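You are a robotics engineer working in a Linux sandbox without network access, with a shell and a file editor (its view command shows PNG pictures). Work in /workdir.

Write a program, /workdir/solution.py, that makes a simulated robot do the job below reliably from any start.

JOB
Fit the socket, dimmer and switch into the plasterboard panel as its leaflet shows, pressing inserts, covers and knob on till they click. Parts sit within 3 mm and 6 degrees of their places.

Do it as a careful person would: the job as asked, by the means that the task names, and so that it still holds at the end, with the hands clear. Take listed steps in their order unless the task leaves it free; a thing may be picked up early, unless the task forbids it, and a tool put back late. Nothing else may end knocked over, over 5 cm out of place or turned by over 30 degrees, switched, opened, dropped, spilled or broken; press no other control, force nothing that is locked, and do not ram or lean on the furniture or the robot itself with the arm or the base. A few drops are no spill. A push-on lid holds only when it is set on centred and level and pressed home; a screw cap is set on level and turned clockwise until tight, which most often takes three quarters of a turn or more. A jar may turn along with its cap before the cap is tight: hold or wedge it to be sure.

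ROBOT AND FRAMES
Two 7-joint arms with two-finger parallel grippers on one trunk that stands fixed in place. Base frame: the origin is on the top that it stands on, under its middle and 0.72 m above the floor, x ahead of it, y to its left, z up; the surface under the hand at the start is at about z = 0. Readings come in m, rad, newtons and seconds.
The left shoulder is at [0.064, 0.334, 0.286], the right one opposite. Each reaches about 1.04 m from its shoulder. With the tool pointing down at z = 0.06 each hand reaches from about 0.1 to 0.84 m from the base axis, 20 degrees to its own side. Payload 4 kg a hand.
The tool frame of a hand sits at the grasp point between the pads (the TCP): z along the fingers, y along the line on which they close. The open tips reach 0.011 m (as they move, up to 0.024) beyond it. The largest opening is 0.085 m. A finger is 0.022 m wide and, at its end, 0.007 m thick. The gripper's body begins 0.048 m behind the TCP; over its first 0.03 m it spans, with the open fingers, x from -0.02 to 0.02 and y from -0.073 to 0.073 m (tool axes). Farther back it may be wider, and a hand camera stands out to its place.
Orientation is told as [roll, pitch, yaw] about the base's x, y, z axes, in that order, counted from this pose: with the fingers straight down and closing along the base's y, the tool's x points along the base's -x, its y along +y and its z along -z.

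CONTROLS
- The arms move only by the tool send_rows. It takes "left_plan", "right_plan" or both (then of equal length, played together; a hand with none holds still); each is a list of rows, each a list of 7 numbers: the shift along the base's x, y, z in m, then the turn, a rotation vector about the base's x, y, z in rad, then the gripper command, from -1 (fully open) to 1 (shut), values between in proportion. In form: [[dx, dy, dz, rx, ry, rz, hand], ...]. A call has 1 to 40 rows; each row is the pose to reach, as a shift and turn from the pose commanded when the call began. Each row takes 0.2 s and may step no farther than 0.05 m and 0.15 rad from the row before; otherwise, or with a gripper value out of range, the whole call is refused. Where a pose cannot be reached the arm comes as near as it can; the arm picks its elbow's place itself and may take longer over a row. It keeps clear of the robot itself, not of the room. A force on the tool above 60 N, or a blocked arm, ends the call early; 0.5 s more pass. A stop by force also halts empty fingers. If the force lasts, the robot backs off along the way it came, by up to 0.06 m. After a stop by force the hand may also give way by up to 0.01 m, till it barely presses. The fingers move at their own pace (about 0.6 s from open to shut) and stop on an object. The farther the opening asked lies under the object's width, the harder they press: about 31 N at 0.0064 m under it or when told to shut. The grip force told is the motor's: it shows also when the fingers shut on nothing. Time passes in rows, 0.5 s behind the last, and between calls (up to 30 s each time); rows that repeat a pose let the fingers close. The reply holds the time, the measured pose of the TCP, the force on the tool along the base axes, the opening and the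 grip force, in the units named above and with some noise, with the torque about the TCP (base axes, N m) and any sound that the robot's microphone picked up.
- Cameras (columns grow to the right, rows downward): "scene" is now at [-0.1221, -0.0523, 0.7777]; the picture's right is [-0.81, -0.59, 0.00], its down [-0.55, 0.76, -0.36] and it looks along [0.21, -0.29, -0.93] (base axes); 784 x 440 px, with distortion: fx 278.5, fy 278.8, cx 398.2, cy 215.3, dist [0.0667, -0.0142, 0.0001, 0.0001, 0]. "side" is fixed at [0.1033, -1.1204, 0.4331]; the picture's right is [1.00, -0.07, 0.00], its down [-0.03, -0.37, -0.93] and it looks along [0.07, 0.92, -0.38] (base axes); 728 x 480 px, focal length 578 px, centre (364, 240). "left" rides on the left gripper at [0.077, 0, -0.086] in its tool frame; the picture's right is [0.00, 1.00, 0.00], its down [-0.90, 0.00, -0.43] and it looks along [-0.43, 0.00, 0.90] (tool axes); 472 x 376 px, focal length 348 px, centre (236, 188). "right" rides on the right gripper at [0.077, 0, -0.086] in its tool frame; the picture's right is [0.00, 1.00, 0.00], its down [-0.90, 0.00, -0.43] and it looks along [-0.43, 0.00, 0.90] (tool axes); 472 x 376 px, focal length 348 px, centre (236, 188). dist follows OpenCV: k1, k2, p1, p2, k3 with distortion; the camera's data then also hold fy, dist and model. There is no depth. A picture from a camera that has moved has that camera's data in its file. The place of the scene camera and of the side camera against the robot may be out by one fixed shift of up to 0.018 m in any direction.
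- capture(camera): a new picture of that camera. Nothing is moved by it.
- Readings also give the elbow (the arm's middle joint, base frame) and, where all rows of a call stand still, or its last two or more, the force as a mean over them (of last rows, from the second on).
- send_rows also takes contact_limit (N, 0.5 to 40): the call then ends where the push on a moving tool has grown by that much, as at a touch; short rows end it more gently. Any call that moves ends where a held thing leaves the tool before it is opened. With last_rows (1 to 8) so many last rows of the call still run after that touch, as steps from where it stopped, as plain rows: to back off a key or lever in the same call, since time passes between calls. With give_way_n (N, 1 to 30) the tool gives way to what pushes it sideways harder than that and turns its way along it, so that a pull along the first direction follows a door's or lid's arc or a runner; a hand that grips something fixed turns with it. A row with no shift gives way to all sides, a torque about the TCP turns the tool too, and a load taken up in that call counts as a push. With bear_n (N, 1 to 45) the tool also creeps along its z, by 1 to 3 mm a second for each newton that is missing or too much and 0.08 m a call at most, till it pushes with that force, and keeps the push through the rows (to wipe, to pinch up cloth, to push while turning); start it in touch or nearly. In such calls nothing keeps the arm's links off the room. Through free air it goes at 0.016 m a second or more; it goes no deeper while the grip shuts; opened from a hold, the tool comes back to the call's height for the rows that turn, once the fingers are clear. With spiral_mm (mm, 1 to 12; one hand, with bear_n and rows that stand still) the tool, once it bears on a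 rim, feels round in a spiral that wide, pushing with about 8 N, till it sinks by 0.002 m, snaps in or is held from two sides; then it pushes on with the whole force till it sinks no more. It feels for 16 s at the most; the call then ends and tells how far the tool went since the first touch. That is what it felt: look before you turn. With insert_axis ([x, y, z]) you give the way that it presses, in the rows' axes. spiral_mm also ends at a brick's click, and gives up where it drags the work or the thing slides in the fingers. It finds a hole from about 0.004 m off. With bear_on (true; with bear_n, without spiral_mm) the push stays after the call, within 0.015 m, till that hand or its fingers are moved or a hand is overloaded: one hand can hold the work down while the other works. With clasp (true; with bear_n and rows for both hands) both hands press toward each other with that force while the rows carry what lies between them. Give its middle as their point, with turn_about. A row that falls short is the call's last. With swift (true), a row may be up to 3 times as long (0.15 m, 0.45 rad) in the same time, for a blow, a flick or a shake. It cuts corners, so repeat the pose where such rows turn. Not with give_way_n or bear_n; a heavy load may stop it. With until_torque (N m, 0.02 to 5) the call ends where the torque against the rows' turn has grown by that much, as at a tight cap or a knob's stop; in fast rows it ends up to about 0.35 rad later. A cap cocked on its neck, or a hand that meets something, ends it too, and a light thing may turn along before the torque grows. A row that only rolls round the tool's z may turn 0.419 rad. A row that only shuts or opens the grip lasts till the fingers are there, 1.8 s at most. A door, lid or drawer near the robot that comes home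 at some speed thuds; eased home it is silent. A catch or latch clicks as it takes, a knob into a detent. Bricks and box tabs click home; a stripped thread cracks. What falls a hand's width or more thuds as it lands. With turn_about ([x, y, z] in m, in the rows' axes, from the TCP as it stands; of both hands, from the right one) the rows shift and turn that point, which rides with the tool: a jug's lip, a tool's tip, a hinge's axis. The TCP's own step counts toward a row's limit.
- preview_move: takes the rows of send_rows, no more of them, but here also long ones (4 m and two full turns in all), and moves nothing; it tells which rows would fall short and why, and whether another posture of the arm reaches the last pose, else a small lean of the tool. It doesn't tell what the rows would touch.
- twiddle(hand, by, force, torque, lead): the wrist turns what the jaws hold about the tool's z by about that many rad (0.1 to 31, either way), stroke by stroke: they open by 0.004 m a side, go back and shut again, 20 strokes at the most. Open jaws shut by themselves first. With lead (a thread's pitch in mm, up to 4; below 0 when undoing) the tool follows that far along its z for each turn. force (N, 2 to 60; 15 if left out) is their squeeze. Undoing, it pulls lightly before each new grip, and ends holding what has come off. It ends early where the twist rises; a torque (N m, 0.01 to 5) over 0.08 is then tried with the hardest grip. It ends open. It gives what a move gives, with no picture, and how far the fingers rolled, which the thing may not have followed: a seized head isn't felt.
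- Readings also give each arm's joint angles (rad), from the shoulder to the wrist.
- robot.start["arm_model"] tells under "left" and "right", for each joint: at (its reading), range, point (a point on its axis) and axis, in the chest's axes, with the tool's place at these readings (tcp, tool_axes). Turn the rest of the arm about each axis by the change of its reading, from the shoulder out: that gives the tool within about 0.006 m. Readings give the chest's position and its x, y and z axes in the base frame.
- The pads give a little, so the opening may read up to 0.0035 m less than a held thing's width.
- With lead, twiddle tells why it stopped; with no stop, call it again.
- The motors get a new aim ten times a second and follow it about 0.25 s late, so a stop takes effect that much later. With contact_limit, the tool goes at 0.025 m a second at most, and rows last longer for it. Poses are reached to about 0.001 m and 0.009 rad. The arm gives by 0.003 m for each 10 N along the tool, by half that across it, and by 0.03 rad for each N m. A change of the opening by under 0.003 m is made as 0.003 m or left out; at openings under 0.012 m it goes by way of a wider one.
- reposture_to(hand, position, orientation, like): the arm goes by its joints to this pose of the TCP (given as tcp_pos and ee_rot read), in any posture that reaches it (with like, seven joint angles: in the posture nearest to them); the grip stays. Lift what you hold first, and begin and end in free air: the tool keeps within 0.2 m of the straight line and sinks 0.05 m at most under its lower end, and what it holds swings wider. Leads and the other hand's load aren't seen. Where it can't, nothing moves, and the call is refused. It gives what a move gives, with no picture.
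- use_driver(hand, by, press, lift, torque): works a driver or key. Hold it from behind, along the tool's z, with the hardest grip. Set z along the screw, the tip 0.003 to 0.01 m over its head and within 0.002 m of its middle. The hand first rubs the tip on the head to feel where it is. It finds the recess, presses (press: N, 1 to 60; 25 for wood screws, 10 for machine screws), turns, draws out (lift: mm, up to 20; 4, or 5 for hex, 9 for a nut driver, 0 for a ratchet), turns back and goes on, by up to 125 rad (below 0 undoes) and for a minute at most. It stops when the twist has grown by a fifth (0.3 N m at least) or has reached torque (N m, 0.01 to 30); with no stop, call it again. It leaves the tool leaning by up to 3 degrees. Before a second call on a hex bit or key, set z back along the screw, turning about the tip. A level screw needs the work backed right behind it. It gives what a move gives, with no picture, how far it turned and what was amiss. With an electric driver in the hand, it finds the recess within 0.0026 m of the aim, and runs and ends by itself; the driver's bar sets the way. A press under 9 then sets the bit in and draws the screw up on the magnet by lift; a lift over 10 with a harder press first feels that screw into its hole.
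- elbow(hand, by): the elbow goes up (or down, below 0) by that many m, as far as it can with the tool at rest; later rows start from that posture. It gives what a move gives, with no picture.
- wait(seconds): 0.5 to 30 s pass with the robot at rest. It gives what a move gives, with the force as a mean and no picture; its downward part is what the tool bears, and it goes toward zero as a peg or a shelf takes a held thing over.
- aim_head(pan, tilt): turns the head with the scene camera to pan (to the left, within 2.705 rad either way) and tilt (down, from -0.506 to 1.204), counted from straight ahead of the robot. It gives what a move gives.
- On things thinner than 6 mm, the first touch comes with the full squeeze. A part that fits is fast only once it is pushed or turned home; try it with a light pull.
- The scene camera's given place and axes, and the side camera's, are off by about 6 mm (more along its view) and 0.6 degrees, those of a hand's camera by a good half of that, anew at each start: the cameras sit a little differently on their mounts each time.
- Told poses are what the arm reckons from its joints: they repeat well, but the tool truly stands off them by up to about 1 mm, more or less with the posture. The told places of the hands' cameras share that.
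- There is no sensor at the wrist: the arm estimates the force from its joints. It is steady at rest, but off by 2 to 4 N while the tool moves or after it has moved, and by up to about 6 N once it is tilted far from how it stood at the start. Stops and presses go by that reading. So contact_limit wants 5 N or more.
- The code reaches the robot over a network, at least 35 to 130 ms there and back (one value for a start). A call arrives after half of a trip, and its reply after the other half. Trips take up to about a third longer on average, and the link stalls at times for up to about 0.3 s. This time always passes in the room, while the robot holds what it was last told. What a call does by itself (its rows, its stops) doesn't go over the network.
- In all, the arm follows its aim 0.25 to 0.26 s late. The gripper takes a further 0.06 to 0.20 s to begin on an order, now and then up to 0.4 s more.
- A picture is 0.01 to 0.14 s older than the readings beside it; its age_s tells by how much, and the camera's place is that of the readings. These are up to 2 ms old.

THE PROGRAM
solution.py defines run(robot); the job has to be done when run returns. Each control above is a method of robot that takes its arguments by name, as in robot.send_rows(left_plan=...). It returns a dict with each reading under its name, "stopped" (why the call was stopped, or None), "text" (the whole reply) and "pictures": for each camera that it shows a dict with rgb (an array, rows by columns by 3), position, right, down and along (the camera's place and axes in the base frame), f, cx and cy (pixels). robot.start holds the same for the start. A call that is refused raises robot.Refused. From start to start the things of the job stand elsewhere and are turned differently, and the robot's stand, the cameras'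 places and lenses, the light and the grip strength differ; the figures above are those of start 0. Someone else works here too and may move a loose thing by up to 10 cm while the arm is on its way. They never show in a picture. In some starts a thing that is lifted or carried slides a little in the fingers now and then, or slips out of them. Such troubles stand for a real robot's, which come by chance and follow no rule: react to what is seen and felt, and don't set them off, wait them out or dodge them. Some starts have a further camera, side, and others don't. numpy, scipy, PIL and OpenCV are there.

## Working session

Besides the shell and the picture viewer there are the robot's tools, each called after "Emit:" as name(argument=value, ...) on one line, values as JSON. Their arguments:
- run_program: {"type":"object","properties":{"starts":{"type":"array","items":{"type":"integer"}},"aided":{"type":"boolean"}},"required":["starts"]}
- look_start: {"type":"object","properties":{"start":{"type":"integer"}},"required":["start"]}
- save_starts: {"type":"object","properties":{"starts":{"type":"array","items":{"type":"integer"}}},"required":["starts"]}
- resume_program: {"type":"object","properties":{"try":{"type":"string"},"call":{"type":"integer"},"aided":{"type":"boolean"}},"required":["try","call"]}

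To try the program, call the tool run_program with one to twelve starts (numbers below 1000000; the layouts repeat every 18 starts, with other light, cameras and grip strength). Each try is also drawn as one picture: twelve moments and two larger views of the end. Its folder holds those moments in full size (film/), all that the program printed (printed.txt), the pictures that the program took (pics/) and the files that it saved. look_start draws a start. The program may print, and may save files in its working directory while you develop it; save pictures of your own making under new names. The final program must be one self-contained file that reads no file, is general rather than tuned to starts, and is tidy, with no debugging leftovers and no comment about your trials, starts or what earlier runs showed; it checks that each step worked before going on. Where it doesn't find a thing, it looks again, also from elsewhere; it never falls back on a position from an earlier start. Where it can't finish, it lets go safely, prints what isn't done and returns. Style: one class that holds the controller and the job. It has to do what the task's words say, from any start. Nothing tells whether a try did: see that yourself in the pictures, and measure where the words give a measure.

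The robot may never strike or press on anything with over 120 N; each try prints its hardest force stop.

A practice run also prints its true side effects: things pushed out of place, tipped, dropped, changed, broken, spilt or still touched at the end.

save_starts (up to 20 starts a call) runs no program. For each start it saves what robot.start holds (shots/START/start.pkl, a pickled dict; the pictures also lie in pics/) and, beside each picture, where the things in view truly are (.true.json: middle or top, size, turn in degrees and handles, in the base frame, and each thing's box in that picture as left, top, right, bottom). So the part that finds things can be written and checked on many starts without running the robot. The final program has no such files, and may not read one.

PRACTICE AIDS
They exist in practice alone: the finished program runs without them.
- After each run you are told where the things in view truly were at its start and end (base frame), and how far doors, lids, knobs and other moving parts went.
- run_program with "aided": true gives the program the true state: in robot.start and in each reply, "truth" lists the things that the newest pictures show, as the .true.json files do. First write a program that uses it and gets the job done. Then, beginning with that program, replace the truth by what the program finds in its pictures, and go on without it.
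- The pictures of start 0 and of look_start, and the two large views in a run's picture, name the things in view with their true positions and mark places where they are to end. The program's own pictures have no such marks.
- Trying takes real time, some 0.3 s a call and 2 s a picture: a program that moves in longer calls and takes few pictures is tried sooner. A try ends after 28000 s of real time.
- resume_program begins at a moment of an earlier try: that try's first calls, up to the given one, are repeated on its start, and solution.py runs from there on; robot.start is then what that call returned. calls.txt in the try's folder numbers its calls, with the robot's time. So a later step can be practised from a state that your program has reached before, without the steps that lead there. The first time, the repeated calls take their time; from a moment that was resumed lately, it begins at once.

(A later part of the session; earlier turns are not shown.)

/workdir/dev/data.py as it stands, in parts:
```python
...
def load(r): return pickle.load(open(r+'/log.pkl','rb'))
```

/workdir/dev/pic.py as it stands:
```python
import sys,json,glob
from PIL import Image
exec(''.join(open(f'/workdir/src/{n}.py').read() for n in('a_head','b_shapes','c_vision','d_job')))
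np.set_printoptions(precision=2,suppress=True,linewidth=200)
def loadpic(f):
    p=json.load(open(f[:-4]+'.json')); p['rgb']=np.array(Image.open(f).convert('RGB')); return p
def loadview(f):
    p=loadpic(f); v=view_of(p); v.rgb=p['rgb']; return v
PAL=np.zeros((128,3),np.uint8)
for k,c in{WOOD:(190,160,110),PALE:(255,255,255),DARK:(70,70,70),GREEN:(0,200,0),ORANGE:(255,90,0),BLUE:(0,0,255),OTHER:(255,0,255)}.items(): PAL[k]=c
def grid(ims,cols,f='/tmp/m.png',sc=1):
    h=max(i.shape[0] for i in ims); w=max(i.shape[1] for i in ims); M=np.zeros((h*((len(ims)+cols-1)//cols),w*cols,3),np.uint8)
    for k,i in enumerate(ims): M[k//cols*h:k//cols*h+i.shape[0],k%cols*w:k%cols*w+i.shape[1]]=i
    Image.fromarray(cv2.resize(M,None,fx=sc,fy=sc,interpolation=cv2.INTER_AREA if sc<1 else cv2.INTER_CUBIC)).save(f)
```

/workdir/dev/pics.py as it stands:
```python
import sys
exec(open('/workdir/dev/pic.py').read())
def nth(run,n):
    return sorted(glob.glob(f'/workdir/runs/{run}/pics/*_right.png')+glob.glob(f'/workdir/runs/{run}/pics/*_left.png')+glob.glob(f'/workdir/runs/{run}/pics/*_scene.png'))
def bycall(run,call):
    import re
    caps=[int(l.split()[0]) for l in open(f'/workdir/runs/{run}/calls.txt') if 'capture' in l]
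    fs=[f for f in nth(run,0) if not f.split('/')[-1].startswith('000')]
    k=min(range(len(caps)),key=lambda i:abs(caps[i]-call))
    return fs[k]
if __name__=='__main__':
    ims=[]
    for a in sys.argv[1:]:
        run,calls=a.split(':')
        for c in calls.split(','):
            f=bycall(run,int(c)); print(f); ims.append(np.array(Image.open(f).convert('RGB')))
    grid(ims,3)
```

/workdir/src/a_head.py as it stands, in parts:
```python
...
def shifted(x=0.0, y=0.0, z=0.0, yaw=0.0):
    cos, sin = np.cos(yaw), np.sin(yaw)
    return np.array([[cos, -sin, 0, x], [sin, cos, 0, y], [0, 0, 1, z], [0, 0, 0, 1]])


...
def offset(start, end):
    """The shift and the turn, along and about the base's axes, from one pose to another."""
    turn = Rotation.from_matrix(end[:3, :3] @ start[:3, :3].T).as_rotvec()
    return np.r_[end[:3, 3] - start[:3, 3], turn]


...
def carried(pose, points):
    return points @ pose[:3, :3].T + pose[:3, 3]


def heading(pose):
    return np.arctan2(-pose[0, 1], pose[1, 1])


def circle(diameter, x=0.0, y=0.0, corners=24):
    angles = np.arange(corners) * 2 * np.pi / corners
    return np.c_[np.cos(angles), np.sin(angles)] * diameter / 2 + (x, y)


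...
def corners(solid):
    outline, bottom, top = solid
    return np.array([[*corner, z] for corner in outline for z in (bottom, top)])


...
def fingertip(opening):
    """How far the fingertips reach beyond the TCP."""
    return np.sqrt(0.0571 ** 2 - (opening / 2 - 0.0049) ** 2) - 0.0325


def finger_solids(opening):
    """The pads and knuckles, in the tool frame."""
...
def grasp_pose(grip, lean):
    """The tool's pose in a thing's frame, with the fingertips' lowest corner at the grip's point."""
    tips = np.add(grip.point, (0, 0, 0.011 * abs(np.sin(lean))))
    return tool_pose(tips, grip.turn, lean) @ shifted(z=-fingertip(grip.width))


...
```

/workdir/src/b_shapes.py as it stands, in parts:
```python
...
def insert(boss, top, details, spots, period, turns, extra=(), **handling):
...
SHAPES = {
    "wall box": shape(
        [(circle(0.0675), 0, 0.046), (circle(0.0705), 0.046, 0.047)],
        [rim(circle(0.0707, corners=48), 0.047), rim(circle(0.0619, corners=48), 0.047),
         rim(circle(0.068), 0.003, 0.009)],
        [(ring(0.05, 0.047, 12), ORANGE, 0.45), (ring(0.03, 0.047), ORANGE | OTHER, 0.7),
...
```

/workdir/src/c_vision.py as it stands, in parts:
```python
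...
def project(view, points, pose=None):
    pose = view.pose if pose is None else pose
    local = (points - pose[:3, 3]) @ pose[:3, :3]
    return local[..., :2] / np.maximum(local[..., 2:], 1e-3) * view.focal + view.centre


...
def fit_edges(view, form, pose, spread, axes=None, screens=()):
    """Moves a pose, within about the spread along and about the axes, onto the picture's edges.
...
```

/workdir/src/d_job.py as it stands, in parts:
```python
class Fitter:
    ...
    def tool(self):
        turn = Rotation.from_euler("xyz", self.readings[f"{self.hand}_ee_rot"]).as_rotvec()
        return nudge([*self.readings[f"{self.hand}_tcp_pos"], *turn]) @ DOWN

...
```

View /tmp/m.png

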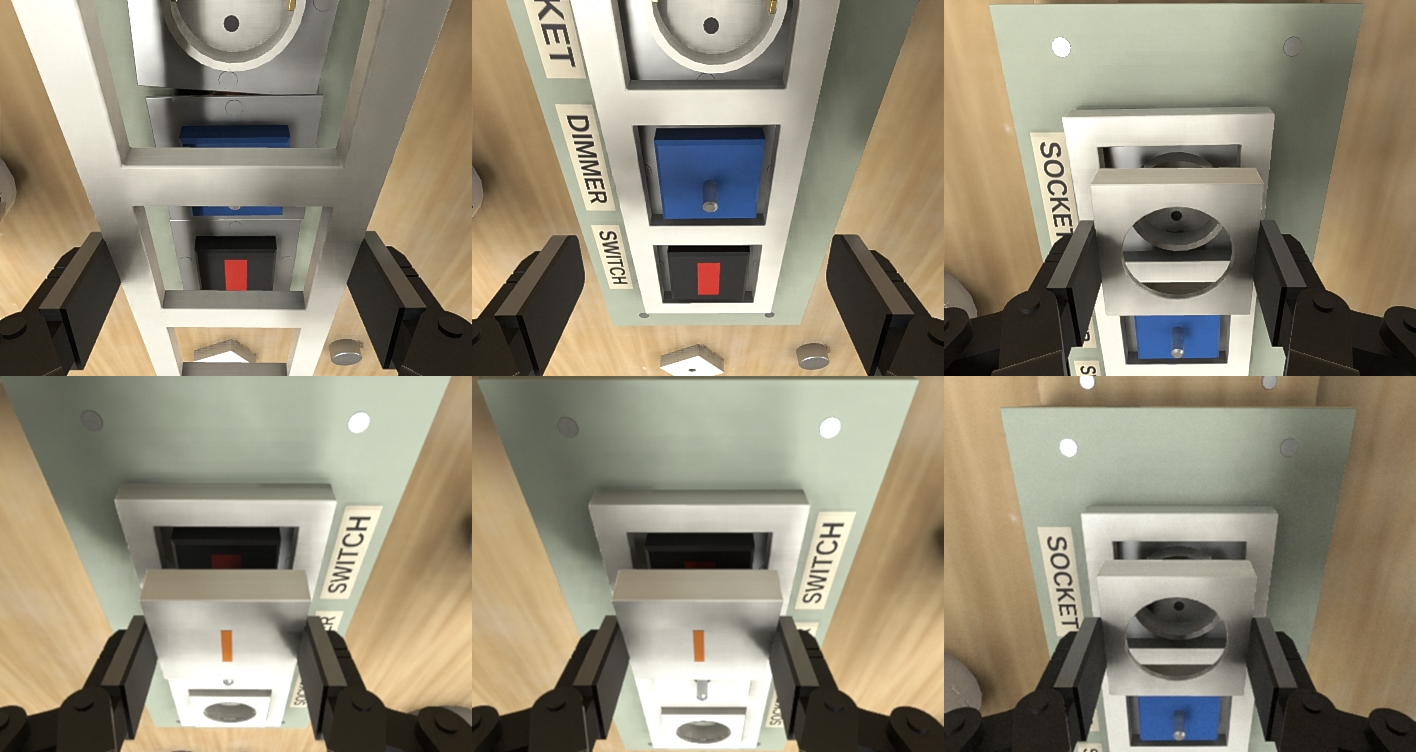

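```bash
cd /workdir && python dev/pics.py 021_start5:111,115,125,152,219,266; sed -n 116,126p runs/021_start5/calls.txt | cut -c1-150; grep -h "inspect" runs/02[01]_start*/log.txt | awk '{print}' | cut -c10-60 | paste - - - | head -40
```

```text
/workdir/runs/021_start5/pics/132_right.png
/workdir/runs/021_start5/pics/137_right.png
/workdir/runs/021_start5/pics/148_right.png
/workdir/runs/021_start5/pics/180_right.png
/workdir/runs/021_start5/pics/251_right.png
/workdir/runs/021_start5/pics/302_right.png
116 191.6 s send_rows
117 192.6 s send_rows
118 193.5 s send_rows
119 194.5 s send_rows
120 198.4 s send_rows
121 200.6 s send_rows
122 201.8 s send_rows
123 203.5 s send_rows
124 204.7 s send_rows
125 204.8 s capture
126 205.1 s preview_move
 [-0.4 -0.2 -0.4] [-0.  3. -0.] sup 0.99 n 143	 [ 0.   0.1 -0.1] [ 4. -0.  2.] sup 1.00 n 144	 [ 0.5  0.  -0.3] [5. 0. 1.] sup 1.00 n 144
 [-0.3 -0.7 -0.5] [ 2.  2. 13.] sup 0.88 n 151	 [-0.2  0.  -0.1] [ 4. -0.  0.] sup 1.00 n 159	 [-0.4 -0.3 -0.3] [ 4. -1.  0.] sup 1.00 n 201
 [0.4 0.3 1. ] [ 2. 40. -5.] sup 1.00 n 256	 [ 0.3 -0.4  0.4] [-2. -1. -5.] sup 0.92 n 96	 [-0.7 -0.1 -1.2] [ 5. 11.  2.] sup 0.94 n 80
 [-0.5  0.3 -0.3] [-2. -1.  2.] sup 0.99 n 143	 [ 0.2 -0.3 -0.1] [2. 2. 3.] sup 0.99 n 143	 [ 0.   0.4 -0.3] [-3.  0. -1.] sup 1.00 n 144
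 [-0.7  0.4 -0.8] [ 1.  1. 31.] sup 0.92 n 157	 [-0.8  0.3 -0.9] [ 0.  3. -0.] sup 1.00 n 159	 [-0.3  0.6 -0.4] [5. 5. 6.] sup 1.00 n 201
 [0.4 0.1 1.4] [12. -1. -0.] sup 1.00 n 252	 [-0.8  0.2 -1.7] [-0.  9. 12.] sup 0.84 n 87	 [-1.1  0.2 -1.5] [-7.  8. -0.] sup 0.94 n 79
 [-0.8  0.3 -1.2] [-3. 14.  1.] sup 0.88 n 93	 [0.5 0.7 0.9] [ 7. 12.  1.] sup 0.96 n 69	 [-0.1  0.1 -0.1] [ 2.  0. -2.] sup 0.99 n 143
 [ 0.7  0.  -0. ] [-0. -1.  2.] sup 0.99 n 143	 [-0.5 -0.2 -0.3] [-1. -0. -5.] sup 1.00 n 144	 [ 0.1 -0.5 -0.4] [ -3.  -6. -11.] sup 0.98 n 169
 [-0.3  0.1 -0.3] [ 3.  1. -5.] sup 1.00 n 159	 [-0.4  0.2 -0.4] [3. 2. 1.] sup 1.00 n 200	 [ 0.2 -0.4 -0.1] [-1.  3. -2.] sup 1.00 n 272
 [-0.4 -0.  -1.3] [ 2. 18. -1.] sup 0.96 n 100	 [-0.6 -0.1 -1.2] [ 6.  9. -3.] sup 0.95 n 80	 [-0.6  0.  -1. ] [ 3.  3. -1.] sup 0.92 n 98
 [0.3 0.4 0.6] [ -2. -21.  -2.] sup 0.88 n 63	 [-0.2  0.4 -0.1] [-3. -1. -1.] sup 0.99 n 143	 [-0.2  0.4 -0.3] [-2. -1.  2.] sup 0.97 n 140
 [-0.2  0.5 -0.2] [-3. -1.  1.] sup 1.00 n 144	 [-0.9  0.6 -1.1] [-0.  2.  4.] sup 0.97 n 166	 [-0.7  0.4 -0.7] [-3. -2. -5.] sup 0.99 n 158
 [-0.4  0.4 -0.8] [-1. -2.  6.] sup 1.00 n 200	 [ 0.3 -0.2 -0.3] [-3. -0. -1.] sup 0.99 n 142	 [-0.3 -0.2 -0.3] [-3. -1. -2.] sup 0.99 n 142
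 [ 0.4  0.2 -0.2] [-4. -0.  1.] sup 1.00 n 144	 [-0.7  0.6 -1. ] [-2.  3. 10.] sup 0.98 n 167	 [-0.7  0.4 -0.8] [-2.  0.  5.] sup 1.00 n 159
 [-0.4  0.4 -0.3] [-1. -0.  3.] sup 1.00 n 201	 [-0.4  0.7  0.1] [-4. -2. -0.] sup 0.99 n 298	 [ 0.4 -0.2  0.3] [-10.  -9.  -9.] sup 0.85 n 88
 [-0.5  0.1 -1.3] [-5.  6.  5.] sup 0.93 n 78	 [-0.8  0.3 -1.3] [ 5. 12.  1.] sup 0.92 n 98	 [0.4 0.8 0.9] [ -5. -15.  -1.] sup 0.92 n 66
 [ 0.2  0.1 -0.2] [ 1.  4. -0.] sup 1.00 n 144	 [-0.4 -0.1 -0.1] [ 2. -2. -0.] sup 1.00 n 144	 [-0.2  0.2 -0. ] [2. 1. 1.] sup 1.00 n 144
 [-0.5 -0.1 -0.8] [ -2.   3. -75.] sup 0.98 n 167	 [-0.5  0.2  0.7] [7. 1. 9.] sup 0.98 n 156	 [-0.6  0.  -0.4] [3. 3. 4.] sup 1.00 n 201
 [-1.2  0.5  2. ] [ 12. -10.  17.] sup 1.00 n 251	 [-0.3  0.4 -0.4] [-0.  5. -1.] sup 1.00 n 144	 [-0.5 -0.3 -0.3] [ 1. -0. -1.] sup 0.99 n 143
 [ 0.2 -0.6 -0.3] [ 1. -0.  2.] sup 1.00 n 144	 [-0.7  0.2 -0.6] [ 3.  1. -8.] sup 0.85 n 147	 [-0.7 -0.  -0.3] [2. 2. 2.] sup 1.00 n 159
 [-0.6  0.3 -0.6] [ 5. -2.  2.] sup 1.00 n 201	 [-0.  -0.7 -0.1] [-1.  0.  0.] sup 1.00 n 259	 [-1.1  0.1 -1.6] [-3. 13. -5.] sup 0.90 n 94
 [-1.  -0.1 -1.6] [-6.  4. -2.] sup 0.90 n 76	 [-0.9 -0.1 -0.9] [ 5. 16. -1.] sup 0.77 n 82	 [ 0.4 -0.3  0.8] [  6. -10.   0.] sup 0.85 n 61
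 [-0.5  0.2 -0.4] [-1.  3.  0.] sup 0.99 n 143	 [ 0.4  0.2 -0.4] [-1.  2.  2.] sup 1.00 n 144	 [-0.4  0.5 -0.2] [-1. -0. -2.] sup 1.00 n 144
 [-0.4 -0.2 -0.5] [-1.  6.  0.] sup 0.94 n 161	 [-0.7  0.1 -0.5] [ 3.  5. -1.] sup 1.00 n 159	 [-0.7  0.4 -0.8] [ 2.  6. -6.] sup 1.00 n 200
 [ 0.4 -1.2 -0.2] [ 1.  0. -2.] sup 1.00 n 260	 [-0.8 -0.2 -1.2] [-4. 16. -6.] sup 0.90 n 94	 [-0.6 -0.1 -1.4] [ 1.  1. -6.] sup 0.81 n 68
 [-1.   0.2 -1.2] [ 0. 14. -4.] sup 0.93 n 99	 [0.3 0.3 0.5] [ 5. 13.  0.] sup 0.86 n 63	 [-0.4 -0.4 -0.3] [-2.  4. -0.] sup 0.99 n 143
 [-0.5  0.2 -0.1] [-1. -0.  2.] sup 1.00 n 144	 [-0.3  0.1 -0.2] [-3.  3.  2.] sup 1.00 n 144	 [-0.9 -0.2 -0.4] [-3.  6. -1.] sup 0.97 n 167
 [-0.6 -0.1 -0.4] [0. 3. 0.] sup 1.00 n 159	 [-0.6 -0.  -0.6] [ 0.  1. -2.] sup 1.00 n 201	 [-0.1 -0.3 -0.3] [ 1. -1. -1.] sup 0.99 n 227
 [ 0.8 -1.   1.1] [  3. -10.  -1.] sup 0.83 n 86	 [-1.  -0.1 -1.3] [-1.  9. -1.] sup 0.98 n 82	 [-1.   0.1 -1. ] [-1.  9. -3.] sup 0.94 n 100
 [ 0.3 -0.2  1.1] [  5. -10.   0.] sup 0.88 n 63	 [ 0.  -0.2 -0.1] [ 2.  3. -1.] sup 1.00 n 144	 [-0.5 -0.5 -0.1] [ 1. -1. -2.] sup 0.99 n 143
 [-0.6  0.5  0.1] [ 0. -2.  1.] sup 1.00 n 144	 [-0.8 -0.2 -0.8] [1. 2. 3.] sup 0.95 n 163	 [-0.7 -0.  -0.7] [-1. -2. -9.] sup 1.00 n 159
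 [-0.8  0.4 -0.8] [5. 3. 1.] sup 1.00 n 201	 [ 0.9  0.8 -0.2] [-3. -3. -2.] sup 0.99 n 250	 [ 0.4 -0.4  0.3] [-7. -5. -6.] sup 0.86 n 89
 [-0.6  0.1 -1.8] [ 5.  1. -7.] sup 0.82 n 69	 [0.2 0.5 0.4] [-4. -3. -5.] sup 0.94 n 100	 [0.1 0.2 0.3] [ -3. -15.  -3.] sup 0.93 n 67
```

View /tmp/m.png

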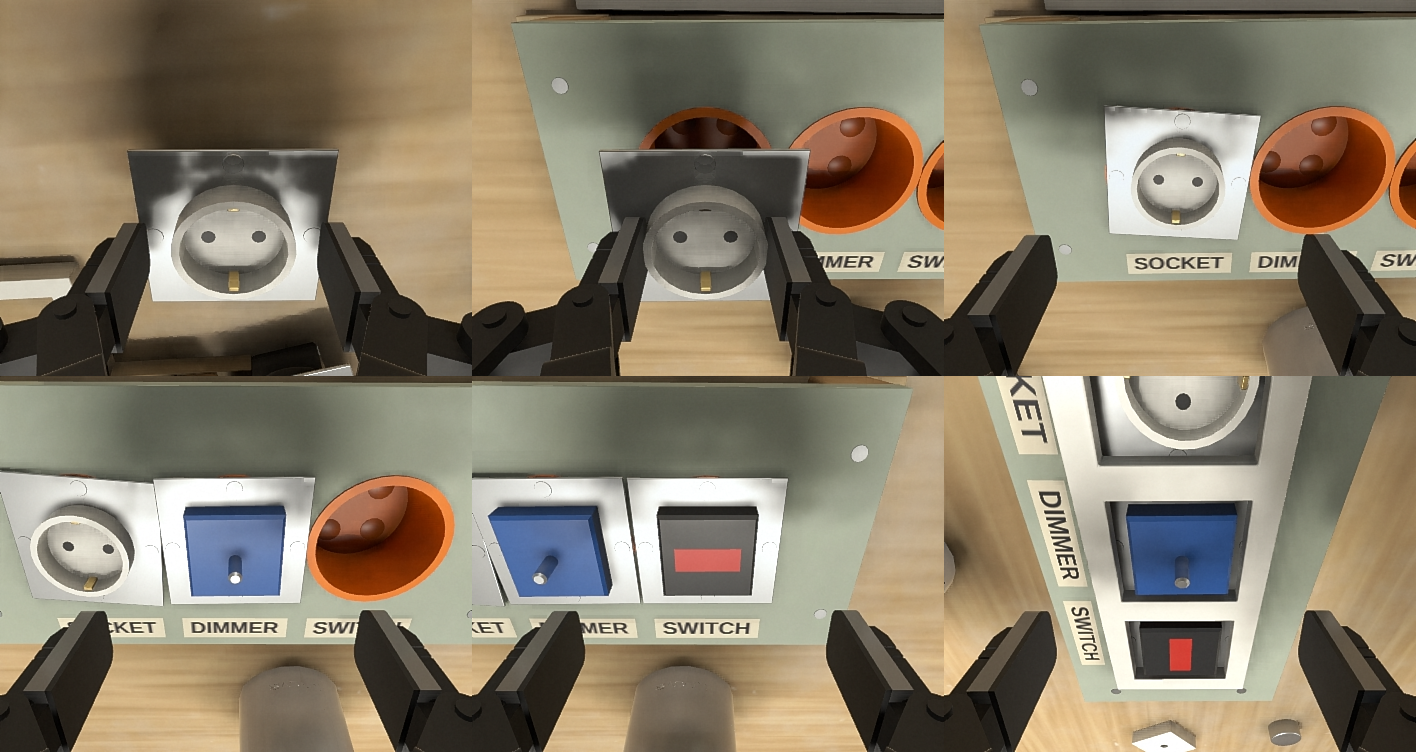

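```bash
cd /workdir && for r in 019_start0 020_start{1,2,3} 021_start{4,6,7,8,9}; do echo $r; sed -n "/start ('frame/,/start ('socket cover/p" runs/$r/log.txt | grep -A9 "held" | grep -v "travel\|==" | cut -c1-92; done
```

```text
019_start0
  held [-0.2 -0.5 -0.3] [-4.  2.  3.] sup 0.95 top 0.13
  drift 7 [ 0.3 -0.2  0.2] [-0.  0.  1.] sup 0.85 n 291
   #214 t=346 {'contact_limit': 7} z=74.5 tip=59.3 F [-1.4, -0.5, 1.1] w 0.0808 the force on
  lower_in True [-0.1 -0.6 -0.1] [-3. -2.  2.]
  drift 7 [ 0.3 -0.2 -0.1] [-0.  0.  0.] sup 0.91 n 356
  inspect [ 0.1 -0.5 -0.1] [-1.  0.  3.] sup 0.97 n 248
020_start1
  held [ 0.3 -0.7 -0.4] [-9.  0. -2.] sup 0.95 top 0.13
  drift 7 [ 0.4 -0.6  0. ] [ 0.  0. -0.] sup 0.86 n 322
   #204 t=317 {'contact_limit': 7} z=75.6 tip=61.0 F [-0.9, 0.1, 1.3] w 0.0809 the force on 
  lower_in True [0.7 1.2 1.4] [14.  2. -3.]
  drift 7 [ 0.1 -0.7 -0.3] [ 1. -0.  1.] sup 0.90 n 343
  inspect [0.4 0.3 1. ] [ 2. 40. -5.] sup 1.00 n 256
020_start2
  held [ 0.1 -0.2 -0. ] [-3. -2. -1.] sup 0.93 top 0.13
  drift 7 [0.5 0.1 0.3] [-1.  0.  1.] sup 0.89 n 312
   #219 t=352 {'contact_limit': 7} z=75.7 tip=60.4 F [0.5, 0.8, 2.6] w 0.0806 the force on t
  lower_in True [-0.1  0.   1.2] [10. -6. -0.]
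  drift 7 [ 0.4 -0.  -0.1] [-0. -0.  1.] sup 0.88 n 347
  inspect [0.4 0.1 1.4] [12. -1. -0.] sup 1.00 n 252
020_start3
  held [-0.6  0.1 -0.2] [-12.  -3.  -1.] sup 0.96 top 0.13
  drift 7 [-0.2  0.1  0.3] [-1. -0. -0.] sup 0.91 n 348
   #210 t=337 {'contact_limit': 7} z=74.4 tip=59.7 F [-0.8, 1.5, 1.3] w 0.0808 the force on 
  lower_in True [ 0.2 -0.2 -0.1] [ 2. -1. -1.]
  drift 7 [-0.1 -0.  -0. ] [-0.  0. -0.] sup 0.91 n 397
  inspect [ 0.2 -0.4 -0.1] [-1.  3. -2.] sup 1.00 n 272
021_start4
  held [-0.1 -0.4 -0.1] [-1. -3. -2.] sup 0.95 top 0.13
  drift 7 [0.  0.2 0.3] [-1. -0.  1.] sup 0.89 n 366
   #229 t=344 {'contact_limit': 7} z=73.3 tip=59.0 F [-1.3, -0.5, 1.1] w 0.0807 the force on
  lower_in True [-0.5  0.3 -0.1] [-3. -1. -1.]
  drift 7 [-0.2  0.6  0.1] [-1. -1.  1.] sup 0.91 n 417
  inspect [-0.4  0.7  0.1] [-4. -2. -0.] sup 0.99 n 298
021_start6
  held [-0.1  0.3 -0.3] [-9.  2. -1.] sup 0.93 top 0.13
  drift 7 [ 0.  -0.2  0.2] [-1. -0. -1.] sup 0.89 n 336
   #212 t=340 {'contact_limit': 7} z=73.8 tip=59.1 F [0.2, -0.1, 0.2] w 0.0809 the force on 
  lower_in True [-0.4 -0.4 -0.4] [-0.  0.  1.]
  drift 7 [ 0.  -0.2 -0.1] [-0.  1. -1.] sup 0.91 n 363
  inspect [-0.  -0.7 -0.1] [-1.  0.  0.] sup 1.00 n 259
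021_start7
  held [-0.5 -1.3 -0.4] [-0.  2. -3.] sup 0.91 top 0.13
  drift 7 [ 0.4 -0.5  0.1] [-0. -0.  1.] sup 0.90 n 336
   #223 t=354 {'contact_limit': 7} z=74.4 tip=59.1 F [-2.2, -0.9, 3.2] w 0.0807 the force on
  lower_in True [-0.1 -0.5 -0.3] [-1. -2. -3.]
  drift 7 [ 0.4 -0.8 -0.2] [1. 0. 1.] sup 0.92 n 369
  inspect [ 0.4 -1.2 -0.2] [ 1.  0. -2.] sup 1.00 n 260
021_start8
  held [ 0.2 -0.3 -0.5] [ 5.  1. -6.] sup 0.95 top 0.13
  drift 7 [0.3 0.  0.1] [ 0.  0. -1.] sup 0.93 n 417
   #253 t=401 {'contact_limit': 7} z=74.5 tip=59.1 F [-0.4, 2.3, 1.0] w 0.0806 the force on 
  lower_in True [ 0.7  0.7 -0.2] [ 1. -6. -1.]
  drift 7 [ 0.  -0.1  0. ] [ 0.  0. -0.] sup 0.93 n 329
  inspect [-0.1 -0.3 -0.3] [ 1. -1. -1.] sup 0.99 n 227
021_start9
  held [-0.4 -1.1  0.3] [-5.  1.  2.] sup 0.97 top 0.13
  drift 7 [-0.  -0.2  0.4] [-1. -0. -0.] sup 0.88 n 329
   #214 t=335 {'contact_limit': 7} z=73.6 tip=58.4 F [-2.1, 0.4, 1.4] w 0.0809 the force on 
  lower_in True [ 0.8  0.6 -0.7] [-1. -1. -0.]
  drift 7 [ 0.1 -0.3 -0.1] [-0. -0. -0.] sup 0.91 n 364
  inspect [ 0.9  0.8 -0.2] [-3. -3. -2.] sup 0.99 n 250
```

```bash
cd /workdir && cat > /tmp/h.py <<'E'
import sys; sys.path.insert(0,'dev')
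exec(open('dev/pics.py').read().split("if __name__")[0])
import pickle
CAM=np.eye(4); 
a=np.arcsin(0.43); 
def tool_of(v):
    c=np.eye(4); c[:3,0]=[0,1,0]; c[:3,2]=[-0.4329,0,0.9014]; c[:3,1]=np.cross(c[:3,2],c[:3,0]); c[:3,3]=[0.077,0,-0.086]
    return v.told@np.linalg.inv(c)
def blank(v,tool,w,k=21):
    fingers = np.zeros_like(v.colours)
    for solid in finger_solids(w):
        cv2.fillConvexPoly(fingers, cv2.convexHull(np.int32(project(v, carried(tool, corners(solid))))), 1)
    v.colours[cv2.dilate(fingers, np.ones((k, k))) > 0] = 0
def draw(v,form,pose,fit=None,sc=2):
    im=cv2.resize(v.rgb,None,fx=sc,fy=sc,interpolation=cv2.INTER_CUBIC)
    for p in project(v,carried(pose,form.edges[:,:3])): cv2.circle(im,tuple(np.int32((p+0.5)*sc)),1,(0,0,255),-1)
    if fit:
        for p in fit.pixels: cv2.circle(im,tuple(np.int32((p+0.5)*sc)),2,(255,0,0),-1)
    return im
if __name__=='__main__':
  ims=[]
  for run,call,kind,turn,lean in (('021_start5',281,'socket cover',-90,0),('021_start7',242,'socket cover',180,0),('021_start6',307,'switch rocker',0,-.35),('021_start7',339,'switch rocker',0,-.35)):
    st=pickle.load(open(f'runs/{run}/state.pkl','rb'))
    v=loadview(bycall(run,call)); v.pose=v.told@st['mount']; tool=tool_of(v); form=SHAPES[kind]
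    blank(v,tool,.055)
    g=SimpleNamespace(width=.055,point=(0,0,.006),turn=np.radians(turn))
    pose=tool@np.linalg.inv(grasp_pose(g,lean))
    axes = shifted(*carried(tool, np.array([0, 0, fingertip(.055)])), heading(tool))
    for spread in ((0.0015, 0.0005, 0.001, 0.005, 0.02, 0.01),(0.006, 0.001, 0.006, 0.02, 0.15, 0.03)):
        fit=fit_edges(v,form,pose,spread,axes); o=offset(pose,fit.pose); print(run,o*1000,fit.support,len(fit.points))
    ims.append(draw(v,form,pose,fit,3)[420:1050,350:1080])
  grid(ims,2)
E
python /tmp/h.py
```

```text
021_start5 [  0.17  -0.72   0.01 -17.01   1.82   2.41] 0.9113924050632911 72
021_start5 [  0.09  -1.12  -0.47 -24.12  10.41  -2.85] 0.8860759493670886 70
021_start7 [-0.18  2.5  -1.93 24.56 -0.53 -2.88] 0.7875 63
021_start7 [-0.16 -0.02 -4.8  -8.07 -1.04 -6.92] 0.9 72
021_start6 [-0.08  0.69  0.04  8.88 -1.48  4.36] 0.6933333333333334 52
021_start6 [-0.21 -0.16  3.25 75.3  -1.29  5.62] 0.7866666666666666 59
021_start7 [ 0.17 -0.35 -0.28  6.94 -0.71  3.78] 0.6447368421052632 49
021_start7 [ 0.14 -3.88  5.2  76.38  0.6   5.19] 0.7066666666666667 53
```

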